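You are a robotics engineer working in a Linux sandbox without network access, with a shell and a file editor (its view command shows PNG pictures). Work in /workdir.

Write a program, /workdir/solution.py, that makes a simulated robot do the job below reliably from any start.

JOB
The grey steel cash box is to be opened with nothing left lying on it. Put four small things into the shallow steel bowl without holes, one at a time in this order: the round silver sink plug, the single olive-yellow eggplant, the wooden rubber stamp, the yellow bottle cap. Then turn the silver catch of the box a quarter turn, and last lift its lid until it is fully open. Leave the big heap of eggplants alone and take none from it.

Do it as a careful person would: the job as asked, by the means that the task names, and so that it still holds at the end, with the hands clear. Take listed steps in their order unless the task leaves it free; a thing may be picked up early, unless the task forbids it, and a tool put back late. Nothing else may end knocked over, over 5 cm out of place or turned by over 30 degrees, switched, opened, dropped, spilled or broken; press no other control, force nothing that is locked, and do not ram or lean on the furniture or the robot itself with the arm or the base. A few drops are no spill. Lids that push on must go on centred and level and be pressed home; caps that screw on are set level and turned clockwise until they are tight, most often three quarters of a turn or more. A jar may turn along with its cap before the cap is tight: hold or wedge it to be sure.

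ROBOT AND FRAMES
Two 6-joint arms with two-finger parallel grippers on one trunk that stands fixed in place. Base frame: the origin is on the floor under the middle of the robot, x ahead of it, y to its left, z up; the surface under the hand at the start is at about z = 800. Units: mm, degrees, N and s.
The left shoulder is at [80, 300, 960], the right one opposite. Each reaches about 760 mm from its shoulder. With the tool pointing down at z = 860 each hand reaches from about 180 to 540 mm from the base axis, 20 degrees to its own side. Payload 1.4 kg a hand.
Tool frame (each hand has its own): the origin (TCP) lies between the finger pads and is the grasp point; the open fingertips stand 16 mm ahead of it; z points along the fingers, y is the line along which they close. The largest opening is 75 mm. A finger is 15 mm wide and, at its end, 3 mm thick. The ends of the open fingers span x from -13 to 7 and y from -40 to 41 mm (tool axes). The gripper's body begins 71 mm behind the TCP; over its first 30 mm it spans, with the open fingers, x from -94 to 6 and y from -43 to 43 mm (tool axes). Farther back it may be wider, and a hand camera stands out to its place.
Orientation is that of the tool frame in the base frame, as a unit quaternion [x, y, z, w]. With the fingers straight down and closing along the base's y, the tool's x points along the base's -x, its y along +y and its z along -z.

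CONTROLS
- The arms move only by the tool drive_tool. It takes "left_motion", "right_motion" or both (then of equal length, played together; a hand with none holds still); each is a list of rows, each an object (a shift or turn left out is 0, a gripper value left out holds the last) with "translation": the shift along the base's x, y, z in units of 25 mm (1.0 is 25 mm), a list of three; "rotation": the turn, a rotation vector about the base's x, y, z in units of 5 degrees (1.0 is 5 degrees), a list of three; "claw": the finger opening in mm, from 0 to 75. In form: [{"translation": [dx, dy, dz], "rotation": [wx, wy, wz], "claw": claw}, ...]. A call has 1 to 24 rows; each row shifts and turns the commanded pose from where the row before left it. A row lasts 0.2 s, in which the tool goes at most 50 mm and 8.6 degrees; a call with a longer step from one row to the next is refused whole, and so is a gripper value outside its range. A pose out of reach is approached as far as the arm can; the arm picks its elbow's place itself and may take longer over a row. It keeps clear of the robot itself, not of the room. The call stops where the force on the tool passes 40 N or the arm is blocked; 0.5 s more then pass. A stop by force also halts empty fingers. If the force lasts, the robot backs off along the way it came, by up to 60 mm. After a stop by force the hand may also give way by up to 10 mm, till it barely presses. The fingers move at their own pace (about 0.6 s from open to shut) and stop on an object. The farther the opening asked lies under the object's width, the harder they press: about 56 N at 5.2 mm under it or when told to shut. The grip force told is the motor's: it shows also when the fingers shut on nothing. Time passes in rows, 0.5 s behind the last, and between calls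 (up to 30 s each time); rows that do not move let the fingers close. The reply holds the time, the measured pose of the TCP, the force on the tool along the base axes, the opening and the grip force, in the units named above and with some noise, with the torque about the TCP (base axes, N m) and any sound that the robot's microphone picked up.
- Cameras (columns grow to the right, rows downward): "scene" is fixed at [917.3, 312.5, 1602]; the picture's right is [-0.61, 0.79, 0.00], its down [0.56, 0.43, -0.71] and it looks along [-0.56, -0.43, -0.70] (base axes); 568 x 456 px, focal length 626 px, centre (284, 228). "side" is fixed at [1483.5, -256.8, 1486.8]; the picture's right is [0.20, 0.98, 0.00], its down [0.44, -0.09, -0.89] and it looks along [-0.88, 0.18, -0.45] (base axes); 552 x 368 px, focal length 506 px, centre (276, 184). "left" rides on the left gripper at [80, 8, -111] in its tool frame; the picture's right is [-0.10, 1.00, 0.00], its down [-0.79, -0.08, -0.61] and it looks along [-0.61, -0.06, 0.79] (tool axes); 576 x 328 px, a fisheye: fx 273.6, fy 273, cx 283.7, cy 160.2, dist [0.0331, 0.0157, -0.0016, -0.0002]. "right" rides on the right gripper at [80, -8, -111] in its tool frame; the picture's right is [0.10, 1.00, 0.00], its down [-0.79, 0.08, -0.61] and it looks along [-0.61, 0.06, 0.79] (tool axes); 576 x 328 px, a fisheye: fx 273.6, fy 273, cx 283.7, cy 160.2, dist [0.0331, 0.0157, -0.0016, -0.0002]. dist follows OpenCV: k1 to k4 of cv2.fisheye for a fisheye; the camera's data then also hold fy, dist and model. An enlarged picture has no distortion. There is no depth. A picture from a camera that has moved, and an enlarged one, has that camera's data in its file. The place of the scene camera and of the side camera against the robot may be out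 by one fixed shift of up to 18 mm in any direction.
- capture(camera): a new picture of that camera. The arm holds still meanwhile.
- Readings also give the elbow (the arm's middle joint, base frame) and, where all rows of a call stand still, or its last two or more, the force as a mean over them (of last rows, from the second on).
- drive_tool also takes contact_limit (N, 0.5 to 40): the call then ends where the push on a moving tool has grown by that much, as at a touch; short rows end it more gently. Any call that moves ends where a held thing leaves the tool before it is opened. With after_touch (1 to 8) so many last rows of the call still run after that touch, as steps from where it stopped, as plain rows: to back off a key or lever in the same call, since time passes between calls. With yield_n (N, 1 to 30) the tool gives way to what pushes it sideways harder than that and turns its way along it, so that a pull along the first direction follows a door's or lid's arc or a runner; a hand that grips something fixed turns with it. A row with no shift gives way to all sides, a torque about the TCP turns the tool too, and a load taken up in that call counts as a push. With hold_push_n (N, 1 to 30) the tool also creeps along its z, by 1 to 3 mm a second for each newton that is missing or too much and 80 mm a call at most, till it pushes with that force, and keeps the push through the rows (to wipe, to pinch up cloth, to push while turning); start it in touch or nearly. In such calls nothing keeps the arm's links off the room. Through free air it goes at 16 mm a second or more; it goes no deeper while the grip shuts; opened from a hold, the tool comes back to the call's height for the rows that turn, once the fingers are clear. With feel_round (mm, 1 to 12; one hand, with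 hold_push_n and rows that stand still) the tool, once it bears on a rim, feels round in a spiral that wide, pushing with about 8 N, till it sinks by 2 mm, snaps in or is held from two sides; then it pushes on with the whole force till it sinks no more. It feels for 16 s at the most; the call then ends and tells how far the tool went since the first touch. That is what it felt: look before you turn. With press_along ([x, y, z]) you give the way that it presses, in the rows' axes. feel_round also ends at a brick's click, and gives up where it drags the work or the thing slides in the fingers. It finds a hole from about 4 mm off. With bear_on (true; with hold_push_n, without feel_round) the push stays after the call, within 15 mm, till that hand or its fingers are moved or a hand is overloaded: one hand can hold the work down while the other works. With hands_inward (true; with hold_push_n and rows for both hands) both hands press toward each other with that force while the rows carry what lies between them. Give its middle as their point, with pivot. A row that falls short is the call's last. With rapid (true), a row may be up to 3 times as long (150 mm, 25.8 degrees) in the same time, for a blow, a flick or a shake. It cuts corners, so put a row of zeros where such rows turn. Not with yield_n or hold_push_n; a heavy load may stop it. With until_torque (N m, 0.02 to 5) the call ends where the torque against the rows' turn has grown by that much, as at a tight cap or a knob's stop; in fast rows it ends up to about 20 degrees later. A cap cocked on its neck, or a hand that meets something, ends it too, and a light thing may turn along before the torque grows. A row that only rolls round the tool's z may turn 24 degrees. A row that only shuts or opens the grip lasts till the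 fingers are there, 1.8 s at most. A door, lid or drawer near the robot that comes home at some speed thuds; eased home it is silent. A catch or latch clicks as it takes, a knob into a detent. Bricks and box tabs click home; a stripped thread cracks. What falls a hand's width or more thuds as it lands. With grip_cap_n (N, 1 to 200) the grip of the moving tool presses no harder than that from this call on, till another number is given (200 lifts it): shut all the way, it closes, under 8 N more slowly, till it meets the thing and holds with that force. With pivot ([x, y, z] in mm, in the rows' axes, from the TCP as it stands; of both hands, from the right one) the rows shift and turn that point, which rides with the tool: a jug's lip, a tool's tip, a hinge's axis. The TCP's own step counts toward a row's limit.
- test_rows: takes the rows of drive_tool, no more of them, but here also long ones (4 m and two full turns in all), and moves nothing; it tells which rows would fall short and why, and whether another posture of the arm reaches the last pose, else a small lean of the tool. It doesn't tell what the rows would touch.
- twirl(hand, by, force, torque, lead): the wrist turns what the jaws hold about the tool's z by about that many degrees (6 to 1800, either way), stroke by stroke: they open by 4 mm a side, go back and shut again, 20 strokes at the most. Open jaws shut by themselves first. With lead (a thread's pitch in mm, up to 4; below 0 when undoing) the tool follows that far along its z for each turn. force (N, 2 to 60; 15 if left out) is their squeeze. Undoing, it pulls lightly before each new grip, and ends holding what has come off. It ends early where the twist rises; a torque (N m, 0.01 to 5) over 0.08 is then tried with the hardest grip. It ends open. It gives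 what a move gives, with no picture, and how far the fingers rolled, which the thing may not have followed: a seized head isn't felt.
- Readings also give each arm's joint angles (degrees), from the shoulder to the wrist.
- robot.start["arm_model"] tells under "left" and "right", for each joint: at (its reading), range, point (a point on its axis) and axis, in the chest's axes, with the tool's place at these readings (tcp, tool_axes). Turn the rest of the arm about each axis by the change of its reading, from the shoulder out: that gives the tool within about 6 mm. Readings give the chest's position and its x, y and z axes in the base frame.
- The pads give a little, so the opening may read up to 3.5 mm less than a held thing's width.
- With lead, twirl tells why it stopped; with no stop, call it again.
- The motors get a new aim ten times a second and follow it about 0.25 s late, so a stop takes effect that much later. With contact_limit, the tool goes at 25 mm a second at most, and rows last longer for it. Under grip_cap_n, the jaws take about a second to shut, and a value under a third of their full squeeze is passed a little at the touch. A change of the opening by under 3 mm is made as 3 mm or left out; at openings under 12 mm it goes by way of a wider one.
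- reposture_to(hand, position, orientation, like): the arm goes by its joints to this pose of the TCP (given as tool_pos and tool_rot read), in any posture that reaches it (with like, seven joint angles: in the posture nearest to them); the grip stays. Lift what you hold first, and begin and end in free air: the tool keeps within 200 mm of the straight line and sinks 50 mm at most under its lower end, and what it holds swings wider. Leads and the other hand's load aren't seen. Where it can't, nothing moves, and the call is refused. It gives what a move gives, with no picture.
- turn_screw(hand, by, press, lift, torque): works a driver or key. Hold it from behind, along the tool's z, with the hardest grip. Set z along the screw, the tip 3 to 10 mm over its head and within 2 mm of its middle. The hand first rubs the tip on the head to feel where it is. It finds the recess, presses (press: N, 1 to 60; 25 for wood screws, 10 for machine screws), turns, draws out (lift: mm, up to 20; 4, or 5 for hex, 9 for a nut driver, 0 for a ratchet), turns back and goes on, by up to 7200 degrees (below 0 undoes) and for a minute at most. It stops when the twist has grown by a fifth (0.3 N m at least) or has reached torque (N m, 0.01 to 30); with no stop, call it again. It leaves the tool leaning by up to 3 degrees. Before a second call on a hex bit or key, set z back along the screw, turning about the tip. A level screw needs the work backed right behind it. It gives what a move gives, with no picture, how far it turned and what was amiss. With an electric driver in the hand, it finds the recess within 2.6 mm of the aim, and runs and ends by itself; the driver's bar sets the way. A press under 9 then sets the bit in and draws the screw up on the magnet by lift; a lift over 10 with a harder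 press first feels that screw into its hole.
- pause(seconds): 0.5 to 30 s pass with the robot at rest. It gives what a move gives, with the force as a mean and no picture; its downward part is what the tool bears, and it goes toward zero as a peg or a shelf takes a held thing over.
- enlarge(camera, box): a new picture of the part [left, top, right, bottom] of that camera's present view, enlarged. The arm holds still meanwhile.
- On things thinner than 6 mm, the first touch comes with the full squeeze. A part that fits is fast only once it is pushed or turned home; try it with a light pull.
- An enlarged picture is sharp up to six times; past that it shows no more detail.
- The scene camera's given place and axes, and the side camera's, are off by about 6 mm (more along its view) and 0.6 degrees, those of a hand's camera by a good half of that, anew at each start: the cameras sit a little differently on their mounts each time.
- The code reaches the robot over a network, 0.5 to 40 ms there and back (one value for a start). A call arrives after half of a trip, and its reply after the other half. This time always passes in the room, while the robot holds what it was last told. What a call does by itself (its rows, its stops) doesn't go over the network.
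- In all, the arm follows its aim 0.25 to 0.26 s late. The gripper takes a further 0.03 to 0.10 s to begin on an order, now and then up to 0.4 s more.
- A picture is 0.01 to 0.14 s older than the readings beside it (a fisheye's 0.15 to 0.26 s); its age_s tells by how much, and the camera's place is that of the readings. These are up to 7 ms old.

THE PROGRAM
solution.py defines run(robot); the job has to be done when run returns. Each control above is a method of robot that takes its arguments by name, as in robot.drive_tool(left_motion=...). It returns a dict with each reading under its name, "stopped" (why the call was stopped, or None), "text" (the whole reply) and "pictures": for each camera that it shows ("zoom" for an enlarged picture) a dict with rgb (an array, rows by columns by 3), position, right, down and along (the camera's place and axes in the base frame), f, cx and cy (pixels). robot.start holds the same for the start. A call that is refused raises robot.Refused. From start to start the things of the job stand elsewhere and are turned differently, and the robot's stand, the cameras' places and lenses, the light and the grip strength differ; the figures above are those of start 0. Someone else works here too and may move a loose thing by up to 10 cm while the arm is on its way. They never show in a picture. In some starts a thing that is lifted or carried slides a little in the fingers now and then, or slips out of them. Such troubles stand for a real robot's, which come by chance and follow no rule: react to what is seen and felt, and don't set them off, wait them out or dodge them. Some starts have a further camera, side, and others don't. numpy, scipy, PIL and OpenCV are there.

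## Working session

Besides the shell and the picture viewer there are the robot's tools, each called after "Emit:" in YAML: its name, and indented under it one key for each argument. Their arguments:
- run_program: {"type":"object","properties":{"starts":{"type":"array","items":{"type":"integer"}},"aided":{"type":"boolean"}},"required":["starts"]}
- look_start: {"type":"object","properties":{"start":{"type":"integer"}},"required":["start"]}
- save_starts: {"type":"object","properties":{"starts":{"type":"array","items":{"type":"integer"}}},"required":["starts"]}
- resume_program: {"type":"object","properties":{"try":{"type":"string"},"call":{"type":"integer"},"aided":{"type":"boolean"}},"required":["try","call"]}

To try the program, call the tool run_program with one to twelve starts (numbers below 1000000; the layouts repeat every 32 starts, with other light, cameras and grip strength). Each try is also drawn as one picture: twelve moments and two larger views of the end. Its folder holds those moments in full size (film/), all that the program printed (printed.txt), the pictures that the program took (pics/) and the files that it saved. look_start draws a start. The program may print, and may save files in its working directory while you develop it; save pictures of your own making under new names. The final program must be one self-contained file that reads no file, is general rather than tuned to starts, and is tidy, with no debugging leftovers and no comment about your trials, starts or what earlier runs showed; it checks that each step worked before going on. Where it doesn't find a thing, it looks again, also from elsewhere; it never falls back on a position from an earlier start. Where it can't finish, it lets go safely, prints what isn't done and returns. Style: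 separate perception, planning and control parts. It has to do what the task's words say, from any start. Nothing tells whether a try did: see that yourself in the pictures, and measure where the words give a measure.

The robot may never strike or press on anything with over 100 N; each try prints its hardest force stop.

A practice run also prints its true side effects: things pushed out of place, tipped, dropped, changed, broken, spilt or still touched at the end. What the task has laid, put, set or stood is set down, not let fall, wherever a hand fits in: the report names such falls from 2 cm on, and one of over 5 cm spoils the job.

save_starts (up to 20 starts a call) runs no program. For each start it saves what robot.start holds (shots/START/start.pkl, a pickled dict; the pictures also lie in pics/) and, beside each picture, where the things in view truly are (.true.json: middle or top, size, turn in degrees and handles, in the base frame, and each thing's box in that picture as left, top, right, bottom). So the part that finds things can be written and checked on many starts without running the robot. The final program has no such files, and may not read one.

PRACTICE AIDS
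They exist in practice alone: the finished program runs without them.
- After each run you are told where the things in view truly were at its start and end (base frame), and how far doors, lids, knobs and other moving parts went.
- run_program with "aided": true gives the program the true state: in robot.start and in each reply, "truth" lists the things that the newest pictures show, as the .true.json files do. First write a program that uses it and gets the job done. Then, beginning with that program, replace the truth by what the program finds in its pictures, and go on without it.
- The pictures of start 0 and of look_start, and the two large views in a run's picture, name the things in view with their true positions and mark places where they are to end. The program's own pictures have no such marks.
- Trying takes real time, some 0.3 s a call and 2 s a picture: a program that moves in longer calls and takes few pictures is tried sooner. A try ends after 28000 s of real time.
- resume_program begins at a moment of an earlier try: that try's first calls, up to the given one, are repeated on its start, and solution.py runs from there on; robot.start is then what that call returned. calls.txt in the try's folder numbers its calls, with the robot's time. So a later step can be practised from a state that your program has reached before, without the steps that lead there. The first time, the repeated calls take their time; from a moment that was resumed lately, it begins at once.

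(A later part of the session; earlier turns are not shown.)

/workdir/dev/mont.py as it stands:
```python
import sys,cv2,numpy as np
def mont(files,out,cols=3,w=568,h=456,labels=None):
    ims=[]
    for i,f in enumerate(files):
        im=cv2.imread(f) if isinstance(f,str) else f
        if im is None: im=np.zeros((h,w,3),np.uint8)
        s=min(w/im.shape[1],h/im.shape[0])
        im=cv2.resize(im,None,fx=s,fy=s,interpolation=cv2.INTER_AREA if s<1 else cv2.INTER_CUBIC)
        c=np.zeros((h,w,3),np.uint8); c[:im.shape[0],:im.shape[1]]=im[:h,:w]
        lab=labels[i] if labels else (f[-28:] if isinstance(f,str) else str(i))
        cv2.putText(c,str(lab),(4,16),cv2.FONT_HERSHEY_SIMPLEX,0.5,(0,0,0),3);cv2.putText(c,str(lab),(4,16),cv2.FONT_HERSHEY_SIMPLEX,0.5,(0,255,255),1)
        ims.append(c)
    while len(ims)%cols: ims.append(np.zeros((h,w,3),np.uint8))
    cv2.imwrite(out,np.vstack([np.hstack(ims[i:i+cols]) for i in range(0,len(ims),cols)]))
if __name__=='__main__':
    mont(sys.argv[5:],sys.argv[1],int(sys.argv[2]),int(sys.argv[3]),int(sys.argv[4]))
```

```bash
cd /workdir; cat dev/aided.py; cat dev/exp2.py; cat dev/lib.py; cat dev/tb.py; cat dev/mkdata.py
```

```text
import pickle
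class Spy:
    def __init__(s,robot): s.r=robot;s.start=robot.start;s.Refused=robot.Refused;s.log=[];s.T={};s.take(robot.start)
    def take(s,r):
        for t in r.get('truth',[]):
            if t['name']!='eggplant' or t['centre'][0]<760: s.T[t['name']]=t
    def __getattr__(s,n):
        def call(**kw):
            r=getattr(s.r,n)(**kw)
            s.take(r)
            s.log.append((n,kw,{k:v for k,v in r.items() if k!='pictures'},dict(s.T)));return r
        return call
LOG=[]
def note(*a): LOG.append(' '.join(str(np.round(x,1)) if isinstance(x,(np.ndarray,float)) else str(x) for x in a))
NAMES={'plug':'plug','eggplant':'eggplant','stamp':'rubber stamp','cap':'lid'}
def run(robot):
    robot=Spy(robot)
    try: job(robot)
    finally:
        open('log.txt','w').write('\n'.join(LOG));pickle.dump(robot.log,open('calls.pkl','wb'))
def job(robot):
    np.set_printoptions(suppress=True,linewidth=200)
    arm,left=Arm(robot,'right'),Arm(robot,'left');scene=Scene();plan=Planner(arm,scene);st=robot.start
    def update():
        robot.enlarge(camera='scene',box=[0,0,568,456]) if 0 else robot.capture(camera='scene')
        T=robot.T;t=T['cash box'];old=dict(scene.things,box=scene.box,bowl=None if scene.bowl is None else pose(scene.bowl))
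        scene.box=standing([*t['centre'][:2],800],t['yaw'])@pose([-6,0,0]);scene.bowl=np.array([*T['scale bowl']['centre'][:2],800.])
        for n,m in NAMES.items():
            t=T[m];scene.things[n]=standing([*t['centre'][:2],t['centre'][2]-t['size'][2]/2+(1 if n=='eggplant' else 0)],t['yaw'])
        if scene.things['eggplant'][2,3]>850: scene.things['eggplant']=shifted(scene.things['eggplant'],[0,0,0])
        new=dict(scene.things,box=scene.box,bowl=pose(scene.bowl));ch=[]
        for n in new:
            if old.get(n) is not None and np.linalg.norm(old[n][:3,3]-new[n][:3,3])>2: note('   moved',n,old[n][:3,3],new[n][:3,3],T[NAMES[n]]['tilt'] if n in NAMES else '','t',arm.reply['t']);ch.append(n)
        return ch
    update()
    v=View(st['pictures']['right']);tool0=pose(st['right_tool_pos'],Rotation.from_quat(st['right_tool_rot']).as_matrix())
    mount,sh=find_mount(v,inverse(tool0)@v.camera);note('mount',mount[:3,3],sh)
    left.slide(shifted(left.hand,[-40,0,90]),25);q=left.q.copy();q[0]-=50;left.follow([q],35)
    def go(hand,load=None):
        q=plan.joints(hand,2)
        if q is None: raise Trouble('no joints')
        return arm.follow(plan.route(arm.q,q,arm.width,load),30)
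    def look():
        arm.drive([{}]);v=View(robot.capture(camera='right')['pictures']['right']);hand=arm.hand;v.camera=hand@mount
        v.free=~v.silhouette([carry(hand,p) for p in finger_parts(arm.width)]+[carry(hand,np.vstack([spaced((7,-60,-57),(7,60,-57),10),spaced((7,-55,-100),(7,55,-100),10)]))],4)
        f=sight_box(v,hand,mount,scene.box,arm.calibration.doubt(arm.q))
        note('look',f.values,round(f.hits),f.count)
        if f.hits>30: arm.calibration.learn(arm.q,nudged(hand,f.values),f.information)
    def F(): return (arm.reply['right_contact_force'],arm.reply['right_moment'],arm.width,arm.reply['right_grip_force'],arm.reply['stopped'],arm.reply['t'])
    b=scene.box[:3,3];az=plan.azimuth(b)
    def zoom(p,r,cam='scene'):
        if cam not in st['pictures']: return
        v=View(st['pictures'][cam]);u=v.project(p);h=r*v.scale(p);lo=np.clip(u-h,0,v.size-20);hi=np.clip(u+h,20,v.size)
        robot.enlarge(camera=cam,box=[int(a) for a in (*lo,*hi)])
    arm.slide(shifted(arm.hand,[-40,0,90]),25);q=arm.q.copy();q[0]-=45;arm.follow([q],35)
    for cam in ('scene','side'): zoom(b+[0,0,50],150,cam);zoom(scene.bowl+[0,0,22],125,cam)
    go(pose(b-heading(az)*135+[0,0,140],tool_axes(az,18)));look()
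    go(pose(b-heading(az+15)*125+[0,0,125],tool_axes(az+22,25)));look();note('cal',arm.calibration.state)
    for name in ORDER:
      for attempt in range(3):
        update();shape=SHAPES[name]
        if robot.T[NAMES[name]]['tilt']>30 and name!='eggplant': note('TOPPLED',robot.T[NAMES[name]]);zoom(np.array(robot.T[NAMES[name]]['centre']),100);break
        for g in plan.grasps(name):
            load=Load(name,inverse(g.hand)@scene.things[name])
            if plan.placing(load,g.hand) is not None: break
        else: raise Trouble('no grasp')
        note('==',name,g.hand[:3,3],'lean',np.degrees(np.arccos(-g.hand[2,2])),g.q,g.cost)
        arm.open(75);go(g.hover);look()
        if name in update(): continue
        arm.open(g.opening);arm.settle(blend(g.hand,g.hover,0.3),1.5,2);arm.settle(g.hand,1.0,3);note('at',arm.hand[:3,3]-g.hand[:3,3],F())
        robot.capture(camera='right')
        arm.grip(shape.force);note('grip',F());update()
        load=Load(name,inverse(arm.hand)@scene.things[name]);held=arm.hand;del scene.things[name]
        arm.slide(shifted(held,28*UP));note('lift',F());robot.capture(camera='right');note(robot.T[NAMES[name]])
        goal=plan.placing(load,held);note('goal',goal[:3,3],carry(goal@load.frame,[0,0,0])-scene.bowl)
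        go(shifted(goal,45*UP),load);note('over',F());robot.capture(camera='right');ch=update();del scene.things[name]
        if arm.width<8: note('LOST',robot.T[NAMES[name]]);arm.open(75);continue
        if 'bowl' in ch: goal=plan.placing(load,held);go(shifted(goal,45*UP),load)
        arm.settle(shifted(goal,12*UP),1.5,2);arm.slide(shifted(goal,2.5*UP),6,touching=True);note('down',arm.hand[:3,3]-goal[:3,3],F());robot.capture(camera='right');note(robot.T[NAMES[name]],'expected',carry(arm.hand@load.frame,[0,0,shape.points[:,2].max()/2]))
        arm.open(shape.hold_width+20);arm.slide(shifted(arm.hand,45*unit(UP*1.5-goal[:3,2])));update();note(robot.T[NAMES[name]])
        break
    # catch
    update();zoom(scene.box[:3,3]+[0,0,50],150);zoom(scene.bowl+[0,0,22],125)
    lp=Planner(left,scene);spot=carry(scene.box,[-48,-66,67]);press=pose(spot-tool_axes(lp.azimuth(spot),22)@[0,0,15.5],tool_axes(lp.azimuth(spot),22))
    parked=left.q.copy();left.open(75);left.follow(lp.route(left.q,lp.joints(shifted(press,35*UP)),75),30);robot.capture(camera='left');left.open(20);left.settle(shifted(press,25*UP),2,2)
    left.drive([{}]*20,hold_push_n=18,bear_on=True,press_along=[0,0,-1]);note('press',left.hand[:3,3]-press[:3,3],left.reply['left_contact_force'],left.reply['text'][-300:]);update()
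    def wing_pose(angle,flip,lean,up=0):
        c=scene.catch(angle);z=tool_axes(plan.azimuth(c[:3,3]),lean)[:,2];x=unit(np.cross(c[:3,1],z))*flip
        axes=np.stack([x,np.cross(z,x),z],1);hand=pose(carry(c,[-4,0,10])-axes@[-3,0,10],axes)
        low=carry(hand,hand_points(6))[:,2].min();return shifted(hand,(c[2,3]+5.5-low+up)*UP)
    for stroke in range(3):
        update();a0=robot.T['cash box catch']['now'];scene.catch_angle=a0;note('catch',a0)
        if a0>87:break
        opts=[]
        for flip in(1,-1):
            for lean in(0,4,8,12,16,20,25):
                if plan.joints(wing_pose(a0,flip,lean,25),3) is None:continue
                A=[]
                for a in np.arange(a0,101,5):
                    if plan.joints(wing_pose(a,flip,lean),5) is None or plan.joints(wing_pose(a,flip,lean,15),2) is None:break
                    A.append(a)
                if A:opts.append((A[-1]-lean,A,flip,lean))
        _,A,flip,lean=max(opts,key=lambda o:o[0]);note('stroke',A[-1],flip,lean)
        arm.open(75);go(wing_pose(a0,flip,lean,25));look();arm.open(24);arm.settle(wing_pose(a0,flip,lean,10),1.5,2);arm.settle(wing_pose(a0,flip,lean));robot.capture(camera='right');arm.grip(30);note('grip',F())
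        for a in [a for a in A[1:] if a-a0<16 or a>84 or a%30==0 or a==A[-1]]:
            arm.slide(wing_pose(a,flip,lean),25,touching=True);robot.capture(camera='scene')
            note(a,robot.T['cash box catch']['now'],robot.T['cash box']['yaw'],turn_between(wing_pose(a,flip,lean),arm.hand),arm.hand[:3,3]-wing_pose(a,flip,lean)[:3,3],F(),arm.reply['left_contact_force'])
            if robot.T['cash box catch']['now']>89.5: break
        arm.open(26);arm.slide(shifted(arm.hand,14*UP));arm.follow([plan.raised(arm.q,25)]);arm.open(75);robot.capture(camera='right')
    left.aim=left.q+left.sag;left.slide(shifted(left.hand,50*UP),touching=True);left.slide(shifted(left.hand,20*UP));left.follow(lp.route(left.q,parked,20),30)
    zoom(scene.catch()[:3,3],50)
    update();scene.catch_angle=robot.T['cash box catch']['now']
    # lid
    def fork(angle,radius,dip,side,gap=0):
        axes=tool_axes(bearing(-scene.box[:3,0]),90-dip,90*side);tip=carry(scene.lid(angle),HINGE+[radius,0,-gap])
        return pose(tip-axes@[-3,-np.sign(axes[2,1])*37.5,15.5],axes)
    for side in(1,-1):
        for dip in (10,20,30):
            note(side,dip,[(None if (q:=plan.joints(fork(a,r,dip,side,g),0)) is None else (round(arm.chain.margin(q)),round(plan.arm_room(q,75,skip=('lid',))))) for a,r,g in((0,200,10),(0,158,8),(30,155,0),(60,150,0),(100,150,0))])
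    dip=20;side=max((1,-1),key=lambda side:min(-99 if (q:=plan.joints(fork(a,r,dip,side,g),0)) is None else min(arm.chain.margin(q),plan.arm_room(q,75,skip=('lid','box','catch'))) for a,r,g in((0,205,12),(0,158,8),(30,155,0),(60,150,0),(100,150,0))));note('side',side)
    go(fork(0,205,dip,side,12));look();arm.settle(fork(0,185,dip,side,12),1.5,2);arm.settle(fork(0,158,dip,side,12));robot.capture(camera='right')
    for a in (0,8,25,45,65,85,94,100):
        g=fork(a,np.interp(a,[0,8,30],[158,158,146]),np.interp(a,[0,60,100],[20,20,15]),side);arm.slide(g,12,touching=True);robot.capture(camera='scene')
        note(a,robot.T['cash box lid']['now'],robot.T['cash box']['centre'],robot.T['cash box']['tilt'],arm.hand[:3,3]-g[:3,3],F(),[l for l in arm.reply['text'].split('\n') if 'sound' in l or 'heard' in l])
    robot.capture(camera='right');arm.slide(shifted(arm.hand,-60*arm.hand[:3,2]));update();note(robot.T['cash box lid']['now']);robot.capture(camera='right');zoom(scene.box[:3,3]+[0,0,100],200);print('catch',robot.T['cash box catch']['now'],'lid',robot.T['cash box lid']['now'])

import pickle
class Arm2(Arm):
    wait=0;FR=1.0
    def read(self,reply):
        self.reply=reply;s=self.side
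        tool=pose(reply[s+'_tool_pos'],Rotation.from_quat(reply[s+'_tool_rot']).as_matrix())
        self.q=self.chain.solve(tool,np.array(reply[s+"_joint angles"])[self.chain.joints]);self.width=reply[s+'_width']
    def drive(self,rows,**o):
        Arm.drive(self,rows+[{}]*min(self.wait,24-len(rows)),**o);self.trace.append((self.q.copy(),self.reply['t']))
    def nudge(self,goal,share):
        hand=self.hand;J=self.chain.jacobian(self.q)[1];W=np.array([1,1,1.3,1.2,1.2,1.2])[:,None]
        e=np.r_[goal[:3,3]-hand[:3,3],turn_between(hand,goal)]*W[:,0];J=J*W;lam=np.array([1,2,1.5,.5,.5,.3]);use=np.ones(6,bool)
        for k in range(3):
            A=J*use;dq=np.linalg.solve(A.T@A+np.diag(lam**2),A.T@e);use=np.abs(dq)>np.array([.1,.15,.2,.2,.2,.5])
        dq=dq*use;new=np.where(use,np.sign(dq),self.drag);q0=self.q
        lead=dq+share*self.FRICTION*(new-self.drag)
        stops,rows=self.rows_between([self.aim,self.aim+lead],6);self.drive(rows);self.aim=stops[-1]
        moved=np.abs(self.q-q0)>0.08
        self.drag=np.where(moved,np.sign(self.q-q0),np.clip(self.drag+(lead-(self.q-q0))/self.FRICTION,-1,1));self.sag=self.aim-self.q-self.FRICTION*self.drag
    def shake(self,goal):
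        q=self.calibration.solve(goal,self.q);base=self.aim+(q-self.q)-self.FRICTION*self.drag;rows=[];a=self.aim
        for k in (-1.3,1.0,-0.7,0.4,0):
            b=base+k*self.FRICTION*np.array([1,1,-1,1,1,1]);rows+=self.rows_between([a,b],50)[1];a=b
        self.drive(rows);self.aim=a;self.drag=np.zeros(6);self.sag=self.aim-self.q
def run(robot):
    np.set_printoptions(suppress=True,linewidth=200,precision=1)
    arm=Arm2(robot,'right');arm.trace=[];out=[];plan=Planner(arm,Scene());data=[]
    arm.slide(shifted(arm.hand,80*UP),25)
    for var in ('plain','wait','nudge','nudge.6','shake'):
        arm.wait=0 if var=='plain' else 3;E=[];rng=np.random.default_rng(0)
        for r,lean,z in [(r,l,z) for _ in range(3) for r,l,z in((420,12,885),(500,20,890),(570,35,890),(610,45,925),(610,55,925))]:
            az=rng.uniform(-8,12);ax=tool_axes(az,lean);G=pose(np.array([60,-300,z])+heading(az)*r,ax);H=shifted(G,48*unit(UP*.7-ax[:,2]))
            arm.follow([plan.joints(H,0)],30);arm.trace=[];arm.slide(blend(G,H,.25),12);arm.slide(G,6);e=[arm.hand[:3,3]-G[:3,3]]
            for k in range(3):
                if arm.miss(G)>1.5:
                    if var in('plain','wait'):arm.slide(G)
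                    elif var=='shake':arm.shake(G)
                    else: arm.nudge(G,1 if var=='nudge' else .6)
                e.append(arm.hand[:3,3]-G[:3,3])
            arm.drive([{}]*5);e.append(arm.hand[:3,3]-G[:3,3]);E.append(e);arm.slide(H)
        E=np.array(E);N=np.linalg.norm(E,axis=2);print(var,'mean',N.mean(0),'max',N.max(0),'z rms',np.sqrt((E[...,2]**2).mean(0)),'by pose',N[:,-1].reshape(3,5).mean(0));data.append(E)
    pickle.dump(data,open('e.pkl','wb'))
import sys,glob,json,pickle,time,os
sys.path.insert(0,'/workdir/dev')
for _f in sorted(glob.glob('/workdir/dev/parts/[1-8]*.py')): exec(compile(open(_f).read(),_f,'exec'))
from mont import mont
np.set_printoptions(suppress=True,linewidth=200,precision=1)
def pic(path):
    d=json.load(open(path[:-4]+'.json'));d['rgb']=cv2.imread(path)[...,::-1].copy();return d
def truth(s):
    T={}
    for f in glob.glob(f'/workdir/shots/{s%32}/pics/*.true.json'):
        for t in json.load(open(f))['things']:
            if t['name']=='eggplant' and t['centre'][0]>750: continue
            T[t['name']]=t
    return T
def truebox(T):
    t=T['cash box'];return standing([*t['centre'][:2],800],t['yaw'])@pose([-6,0,0])
def canvas(v,k=1): return cv2.resize(np.ascontiguousarray(v.rgb[...,::-1]),None,fx=k,fy=k,interpolation=cv2.INTER_CUBIC)
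def dots(im,uv,k=1,c=(0,0,255),r=1):
    for u in np.reshape(uv,(-1,2)):
        if np.abs(u).max()<1e4: cv2.circle(im,tuple(int(round(a)) for a in (u+.5)*k-.5),r,c,-1)
def scatter(x,y,c=None,title='',w=260,h=220):
    im=np.full((h,w,3),255,np.uint8);x=np.asarray(x);y=np.asarray(y);mx=np.abs(x).max()*1.05;my=np.abs(y).max()*1.05
    cv2.line(im,(w//2,0),(w//2,h),(200,200,200));cv2.line(im,(0,h//2),(w,h//2),(200,200,200));cv2.rectangle(im,(0,0),(w-1,h-1),(0,0,0))
    cc=np.zeros(len(x)) if c is None else (np.asarray(c)-np.min(c))/(np.ptp(c)+1e-9)
    for a,b,k in zip(x,y,cc):cv2.circle(im,(int(w/2+a/mx*w/2),int(h/2-b/my*h/2)),2,(int(255*k),0,int(255-255*k)),-1)
    cv2.putText(im,f'x{mx:.2f} y{my:.2f} '+title,(3,h-6),0,0.4,(0,0,0));return im
exec(open('/workdir/dev/lib.py').read())
for cam in ('scene','side'):
  for s in range(32):
    T=truth(s);B=truebox(T);v=View(pic(glob.glob(f'shots/{s}/pics/*_{cam}.png')[0]));t=time.time()
    b,f=find_box(v,WORK_LOW,WORK_HIGH);t1=time.time()-t;w,g=find_bowl(v,WORK_LOW,WORK_HIGH)
    e=b[:3,3]-B[:3,3];ew=w[:3,3]-[*T['scale bowl']['centre'][:2],800];dy=wrap(bearing(b[:3,0])+120)
    if cam=='scene' or np.abs(ew-e).max()>15 or abs(dy)>3:print(cam,s,e,round(dy,1),f'{f.hits:.0f}/{f.count}','bowl',ew-e,f'{g.hits:.0f}/{g.count}',round(t1,1))
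exec(open('/workdir/dev/lib.py').read())
def tool(r,h='right'):return pose(r[h+'_tool_pos'],Rotation.from_quat(r[h+'_tool_rot']).as_matrix())
def register(v,B):
    c0=v.camera;doubt=np.diag(np.array([20,20,20,.6,.6,.6])**2)
    at=lambda x:inverse(B)@shifted(turned_about(c0,B[:3,3],x[3:]),x[:3])
    fits=[fit_outline(v,box_outline,at,np.r_[c0[:3,:3]@[a,b,0],0,0,0],doubt,np.ceil(np.array([12,8,5,3,2])*max(1,v.scale(B[:3,3])*.7))) for a in(-14,0,14) for b in(-14,0,14)]
    f=max(fits,key=lambda f:f.hits);return B@at(f.values),f
out=[]
for d in sorted(glob.glob('runs/00[67]_start*')):
    s=int(d.split('start')[1]);st=pickle.load(open(f'shots/{s}/start.pkl','rb'));L=pickle.load(open(d+'/calls.pkl','rb'))
    ch=Chain(st['arm_model']['right'],np.array(st['chest position']));cal=Calibration(ch)
    v=View(pic(d+'/pics/000_right.png'));given=inverse(tool(st))@v.camera;mount,_=find_mount(v,given);cams={};last=st;n=0
    for i,(name,kw,r,T) in enumerate(L):
        if name=='drive_tool': last=r;continue
        cam=kw['camera'];f=f"{d}/pics/{i+1:03d}_{'zoom' if name=='enlarge' else cam}.png"
        if cam=='left' or not os.path.exists(f):continue
        B=truebox(T);v=View(pic(f));e=dict(file=f,s=s,cam=cam,zoom=name=='enlarge',T=T,width=last['right_width'],t=last['t'],reply=last)
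        if cam=='right':
            q=ch.solve(v.camera@inverse(given),np.array(last['right_joint angles'])[ch.joints]);hand=cal.hand(q);v.camera=hand@mount
            if last['right_width']>74 and T['cash box lid']['now']<1:
                v.free=~v.silhouette([carry(hand,p) for p in finger_parts(75)]+[carry(hand,np.vstack([spaced((7,-60,-57),(7,60,-57),10),spaced((7,-55,-100),(7,55,-100),10)]))],4)
                ft=sight_box(v,hand,mount,B,cal.doubt(q))
                if ft.hits>30 and ft.share>.4:cal.learn(q,nudged(hand,ft.values),ft.information)
            e.update(hand=cal.hand(q),camera=cal.hand(q)@mount)
        else:
            if cam not in cams:
                if name!='enlarge':continue
                cams[cam],ft=register(v,B);print(s,cam,ft.values,round(ft.share,2),end=' | ')
            e.update(camera=cams[cam])
        out.append(e)
    print()
pickle.dump(out,open('v/data.pkl','wb'));print(len(out))
```

```bash
cd /workdir; cat dev/mont.py; ls runs; ls runs/007_start5; ls runs/007_start5/pics | grep png | tr '\n' ' '; cat runs/007_start5/log.txt | cut -c1-220 | head -70
```

```text
import sys,cv2,numpy as np
def mont(files,out,cols=3,w=568,h=456,labels=None):
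    ims=[]
    for i,f in enumerate(files):
        im=cv2.imread(f) if isinstance(f,str) else f
        if im is None: im=np.zeros((h,w,3),np.uint8)
        s=min(w/im.shape[1],h/im.shape[0])
        im=cv2.resize(im,None,fx=s,fy=s,interpolation=cv2.INTER_AREA if s<1 else cv2.INTER_CUBIC)
        c=np.zeros((h,w,3),np.uint8); c[:im.shape[0],:im.shape[1]]=im[:h,:w]
        lab=labels[i] if labels else (f[-28:] if isinstance(f,str) else str(i))
        cv2.putText(c,str(lab),(4,16),cv2.FONT_HERSHEY_SIMPLEX,0.5,(0,0,0),3);cv2.putText(c,str(lab),(4,16),cv2.FONT_HERSHEY_SIMPLEX,0.5,(0,255,255),1)
        ims.append(c)
    while len(ims)%cols: ims.append(np.zeros((h,w,3),np.uint8))
    cv2.imwrite(out,np.vstack([np.hstack(ims[i:i+cols]) for i in range(0,len(ims),cols)]))
if __name__=='__main__':
    mont(sys.argv[5:],sys.argv[1],int(sys.argv[2]),int(sys.argv[3]),int(sys.argv[4]))
003_start0
004_start0
004_start32
005_start0
006_start1
006_start2
007_start11
007_start13
007_start15
007_start17
007_start19
007_start21
007_start28
007_start3
007_start31
007_start5
007_start7
007_start9
008_start1
009_start1
010_start1
011_start1
012_start1
012_start28
calls.pkl
calls.txt
film
film.png
log.txt
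pics
printed.txt
solution.py
000_left.png 000_right.png 000_scene.png 000_side.png 001_scene.png 007_zoom.png 008_zoom.png 009_zoom.png 010_zoom.png 014_right.png 017_right.png 018_scene.png 022_right.png 023_scene.png 031_right.png 033_scene.png 035_right.png 038_right.png 039_scene.png 043_right.png 047_scene.png 048_scene.png 053_right.png 054_scene.png 060_right.png 062_scene.png 064_right.png 067_right.png 068_scene.png 072_right.png 076_scene.png 077_scene.png 082_right.png 083_scene.png 091_right.png 094_scene.png 096_right.png 099_right.png 100_scene.png 104_right.png 108_scene.png 109_scene.png 114_right.png 115_scene.png 123_right.png 125_scene.png 127_right.png 129_right.png 130_scene.png 134_right.png 137_scene.png 138_scene.png 139_zoom.png 140_zoom.png 143_left.png 149_scene.png 150_scene.png 154_right.png 163_right.png 167_scene.png 169_scene.png 171_scene.png 173_scene.png 175_scene.png 177_scene.png 182_right.png 183_scene.png 187_zoom.png 188_scene.png 192_right.png 198_right.png 200_scene.png 202_scene.png 204_scene.png 206_scene.png 208_scene.png 210_scene.png 212_scene.png 214_scene.png 215_right.png 217_scene.png 218_right.png 219_zoom.png mount [  81.5   -8.4 -114. ] 1.0
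look [-1.5 -0.7  1.1  0.9 -0.9  0.4] 103 125
look [-1.4  1.6  0.8 -0.   0.   0.3] 119 138
cal [ 0.4 -0.3  0.1 -1.1 -0.1 -0.2 -4.  -6.3 -0.6 -1.3 -0.2  0.6]
== plug [493.   30.4 894.2] lean 25.0 [38.1 56.9 41.1 59.2 97.  15.1] 29.5
look [ 1.4 -0.9 -1.5  0.2  0.1 -0.1] 76 107
at [0.9 0.8 0.5] ([-9.4, -7.6, -3.2], [0.01, -0.11, -0.03], 45.0, 0.0, None, 28.1)
grip ([-2.6, -1.3, -0.1], [0.0, -0.01, -0.01], 19.6, 15.6, None, 31.1)
   moved plug [497.   32.  866.5] [496.   35.  867.5] 0 t 31.1
lift ([-6.3, -5.5, -2.7], [-0.01, -0.04, -0.05], 19.6, 16.0, None, 32.6)
{'name': 'plug', 'centre': [493.0, 33.0, 906.0], 'size': [68.0, 68.0, 27.0], 'yaw': -89.0, 'tilt': 1, 'foot_top_z': [892.0, 920.0], 'handles': [[493.0, 33.0, 915.0]]}
goal [ 573.9 -200.6  832.4] [-12.   24.    4.2]
over ([6.6, 2.0, 0.7], [-0.02, 0.02, -0.05], 19.6, 16.1, None, 36.2)
down [2.7 2.9 5.5] ([0.2, -0.3, 1.5], [0.04, 0.04, 0.03], 19.6, 15.9, None, 40.2)
{'name': 'plug', 'centre': [578.0, -196.0, 824.0], 'size': [68.0, 68.0, 27.0], 'yaw': -103.0, 'tilt': 1, 'foot_top_z': [810.0, 838.0], 'handles': [[578.0, -196.0, 833.0]]} expected [ 579.8 -195.1  823.2]
{'name': 'plug', 'centre': [578.0, -195.0, 817.0], 'size': [68.0, 68.0, 27.0], 'yaw': -104.0, 'tilt': 0, 'foot_top_z': [804.0, 831.0], 'handles': [[578.0, -195.0, 826.0]]}
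== eggplant [484.4 143.3 886.1] lean 40.0 [46.1 59.7 43.  38.6 90.4  0.3] 40.0
look [ 1.9 -1.4 -2.5 -0.6  0.1  0. ] 43 66
at [ 0.5  0.6 -0.2] ([6.0, 6.3, 0.9], [-0.01, 0.04, -0.08], 56.8, 0.1, None, 55.0)
grip ([5.5, 6.0, 2.0], [-0.06, 0.08, 0.0], 30.6, 4.1, None, 58.0)
lift ([-2.9, -3.7, -1.3], [0.07, -0.05, -0.03], 30.6, 4.5, None, 59.3)
{'name': 'eggplant', 'centre': [485.0, 144.0, 919.0], 'size': [32.0, 31.0, 56.0], 'yaw': -121.0, 'tilt': 13, 'foot_top_z': [887.0, 951.0]}
goal [ 627.  -215.   821.4] [42.   6.   2.2]
over ([7.2, 0.4, 0.0], [0.0, 0.05, 0.0], 30.6, 3.9, None, 64.9)
down [ 0.6 -1.5  2.8] ([4.6, 1.8, 1.4], [-0.09, 0.1, 0.01], 30.6, 4.0, None, 68.8)
{'name': 'eggplant', 'centre': [632.0, -213.0, 835.0], 'size': [32.0, 31.0, 56.0], 'yaw': -159.0, 'tilt': 15, 'foot_top_z': [802.0, 868.0]} expected [ 631.5 -217.5  833. ]
{'name': 'eggplant', 'centre': [631.0, -213.0, 831.0], 'size': [32.0, 31.0, 56.0], 'yaw': -159.0, 'tilt': 14, 'foot_top_z': [798.0, 863.0]}
== stamp [553.7 100.9 928.5] lean 50.0 [39.2 54.4 48.4 28.2 90.3  0.8] 50.0
look [-0.   1.5  1.2  0.3 -0.1  0.2] 20 28
at [-2.3 -4.7 -8. ] ([5.1, 5.0, 1.2], [-0.03, -0.02, 0.0], 57.0, 0.1, None, 87.0)
grip ([-1.6, -1.4, 0.0], [0.03, -0.09, 0.01], 29.8, 15.9, None, 90.0)
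   moved stamp [555. 102. 867.] [553. 103. 867.] 0 t 90.0
lift ([-6.2, -4.4, -1.4], [0.04, -0.01, -0.03], 29.8, 16.5, None, 91.5)
{'name': 'rubber stamp', 'centre': [554.0, 103.0, 935.0], 'size': [62.0, 32.0, 78.0], 'yaw': -119.0, 'tilt': 0, 'foot_top_z': [896.0, 974.0], 'handles': [[554.0, 103.0, 957.0]]}
goal [ 588.5 -257.2  855.5] [  6.  -30.    4.2]
over ([-0.1, 0.4, 2.8], [-0.01, 0.11, -0.04], 29.8, 15.8, None, 95.7)
down [-1.5  1.2  1.5] ([0.6, -0.4, 1.5], [-0.05, 0.05, 0.03], 29.8, 16.3, None, 99.5)
{'name': 'rubber stamp', 'centre': [595.0, -251.0, 848.0], 'size': [62.0, 32.0, 78.0], 'yaw': -149.0, 'tilt': 1, 'foot_top_z': [808.0, 887.0], 'handles': [[595.0, -252.0, 870.0]]} expected [ 593.4 -250.7  844.5]
{'name': 'rubber stamp', 'centre': [595.0, -251.0, 843.0], 'size': [62.0, 32.0, 78.0], 'yaw': -149.0, 'tilt': 0, 'foot_top_z': [804.0, 882.0], 'handles': [[595.0, -251.0, 865.0]]}
== cap [437.8  91.7 885.8] lean 25.0 [46.1 55.  46.1 54.9 90.4  0.6] 25.0
look [-0.2 -0.3  1.5  0.1 -0.1 -0. ] 73 97
at [0.8 1.  1.2] ([1.5, 1.5, 1.5], [-0.09, -0.01, 0.02], 57.0, 0.0, None, 115.8)
grip ([-4.9, -5.1, 0.3], [0.02, -0.05, -0.02], 31.0, 9.6, None, 118.7)
   moved cap [442.   96.  866.5] [440.   98.  867.5] 0 t 118.7
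lift ([-6.4, -6.5, -1.5], [-0.01, -0.06, 0.01], 31.0, 10.6, None, 120.2)
{'name': 'lid', 'centre': [439.0, 97.0, 900.0], 'size': [32.0, 32.0, 13.0], 'yaw': -89.0, 'tilt': 0, 'foot_top_z': [893.0, 906.0]}
goal [ 536.7 -243.1  824.7] [-48.  -18.    6.1]
over ([0.8, 0.6, 3.1], [0.0, 0.08, -0.02], 31.0, 10.0, None, 124.9)
down [0.  1.  2.4] ([1.1, 0.7, 1.6], [0.03, 0.06, 0.01], 31.0, 10.0, None, 128.4)
{'name': 'lid', 'centre': [542.0, -238.0, 817.0], 'size': [32.0, 32.0, 13.0], 'yaw': -127.0, 'tilt': 1, 'foot_top_z': [811.0, 824.0]} expected [ 541. -239.  815.]
{'name': 'lid', 'centre': [543.0, -237.0, 810.0], 'size': [32.0, 32.0, 13.0], 'yaw': -126.0, 'tilt': 0, 'foot_top_z': [804.0, 817.0]}
press [-0.3 -0.4  4.2] [-2.7, 1.6, 19.6] dth: 52.1
right_grip_force: 0.0
right_joint angles: [7.2, 36.1, 0.0, 83.6, 36.6, 89.6, -0.5]
right_elbow: [234.2, -278.0, 1173.2]
left joints allow a turn about the tool's z of: [120.0, -120.0]
chest position: [-0.6, -0.1, 959.9]
chest axes: [[1.0, 0.0, 0.0004], [0.0, 1.0, 0.0], [-0.0004, 0.0, 1.0]]
catch 0.0
stroke 85.0 -1 20
look [-0.4  1.   0.2  0.2 -0.1 -0.2] 130 155
grip ([2.2, 0.5, 0.8], [-0.02, 0.06, 0.05], 9.3, 29.3, None, 160.6)
5.0 0.2 -120.0 [ 0.8  1.  -1.7] [-1.9 -0.4 -3.1] ([-1.1, -1.9, -2.8], [0.19, 0.33, -0.24], 8.4, 40.0, None, 161.9) [-3.7, 2.2, 19.1]
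10.0 3.1 -120.0 [ 1.5  1.1 -3.4] [-1.4 -0.4 -2.6] ([6.7, 3.9, -0.1], [0.39, 0.28, -0.35], 8.6, 41.0, None, 163.2) [-4.7, 1.3, 19.4]
15.0 11.9 -120.0 [ 0.8  1.2 -0.9] [-1.7 -0.9 -2.5] ([6.9, 2.5, 0.7], [0.29, 0.43, -0.06], 8.9, 29.7, None, 165.0) [-3.9, 2.6, 19.1]
30.0 26.5 -120.0 [ 0.6  1.3 -0.9] [-1.9 -0.9 -2.3] ([6.5, 3.8, -0.1], [0.16, 0.5, -0.04], 9.7, 33.9, None, 166.8) [-4.2, 3.2, 19.8]
60.0 59.4 -120.0 [ 0.3  0.3 -0.5] [-0.2 -1.4  1. ] ([4.2, 2.3, 1.1], [0.0, 0.23, -0.04], 6.5, 26.7, None, 169.1) [-4.3, 2.2, 19.1]
85.0 87.6 -120.0 [-0.3 -0.2 -0.5] [ 0.6 -3.5  1.9] ([6.7, 6.4, 1.0], [-0.15, 0.25, -0.07], 5.9, 27.0, None, 171.3) [-3.3, 1.8, 19.1]
catch 87.6
1 10 [(21, 39), (26, 6), (34, 59), (33, 104), (32, 133)]
```

View /workdir/start0/pics/000_scene.png

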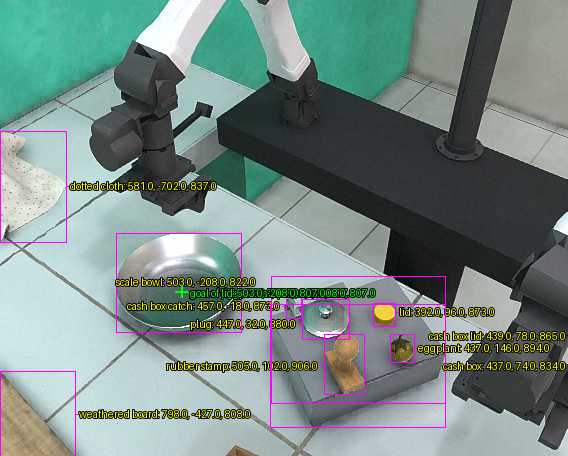

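```bash
cd /workdir; python dev/mont.py v/a.png 4 426 342 $(for s in 1 2 3 4 5 6 7 8 9 10 11 12; do ls shots/$s/pics/*_scene.png; done); python dev/mont.py v/b.png 4 426 342 $(for d in runs/007_start*; do ls $d/pics/*_zoom.png | head -1; done)
```

```text
(no output)
```

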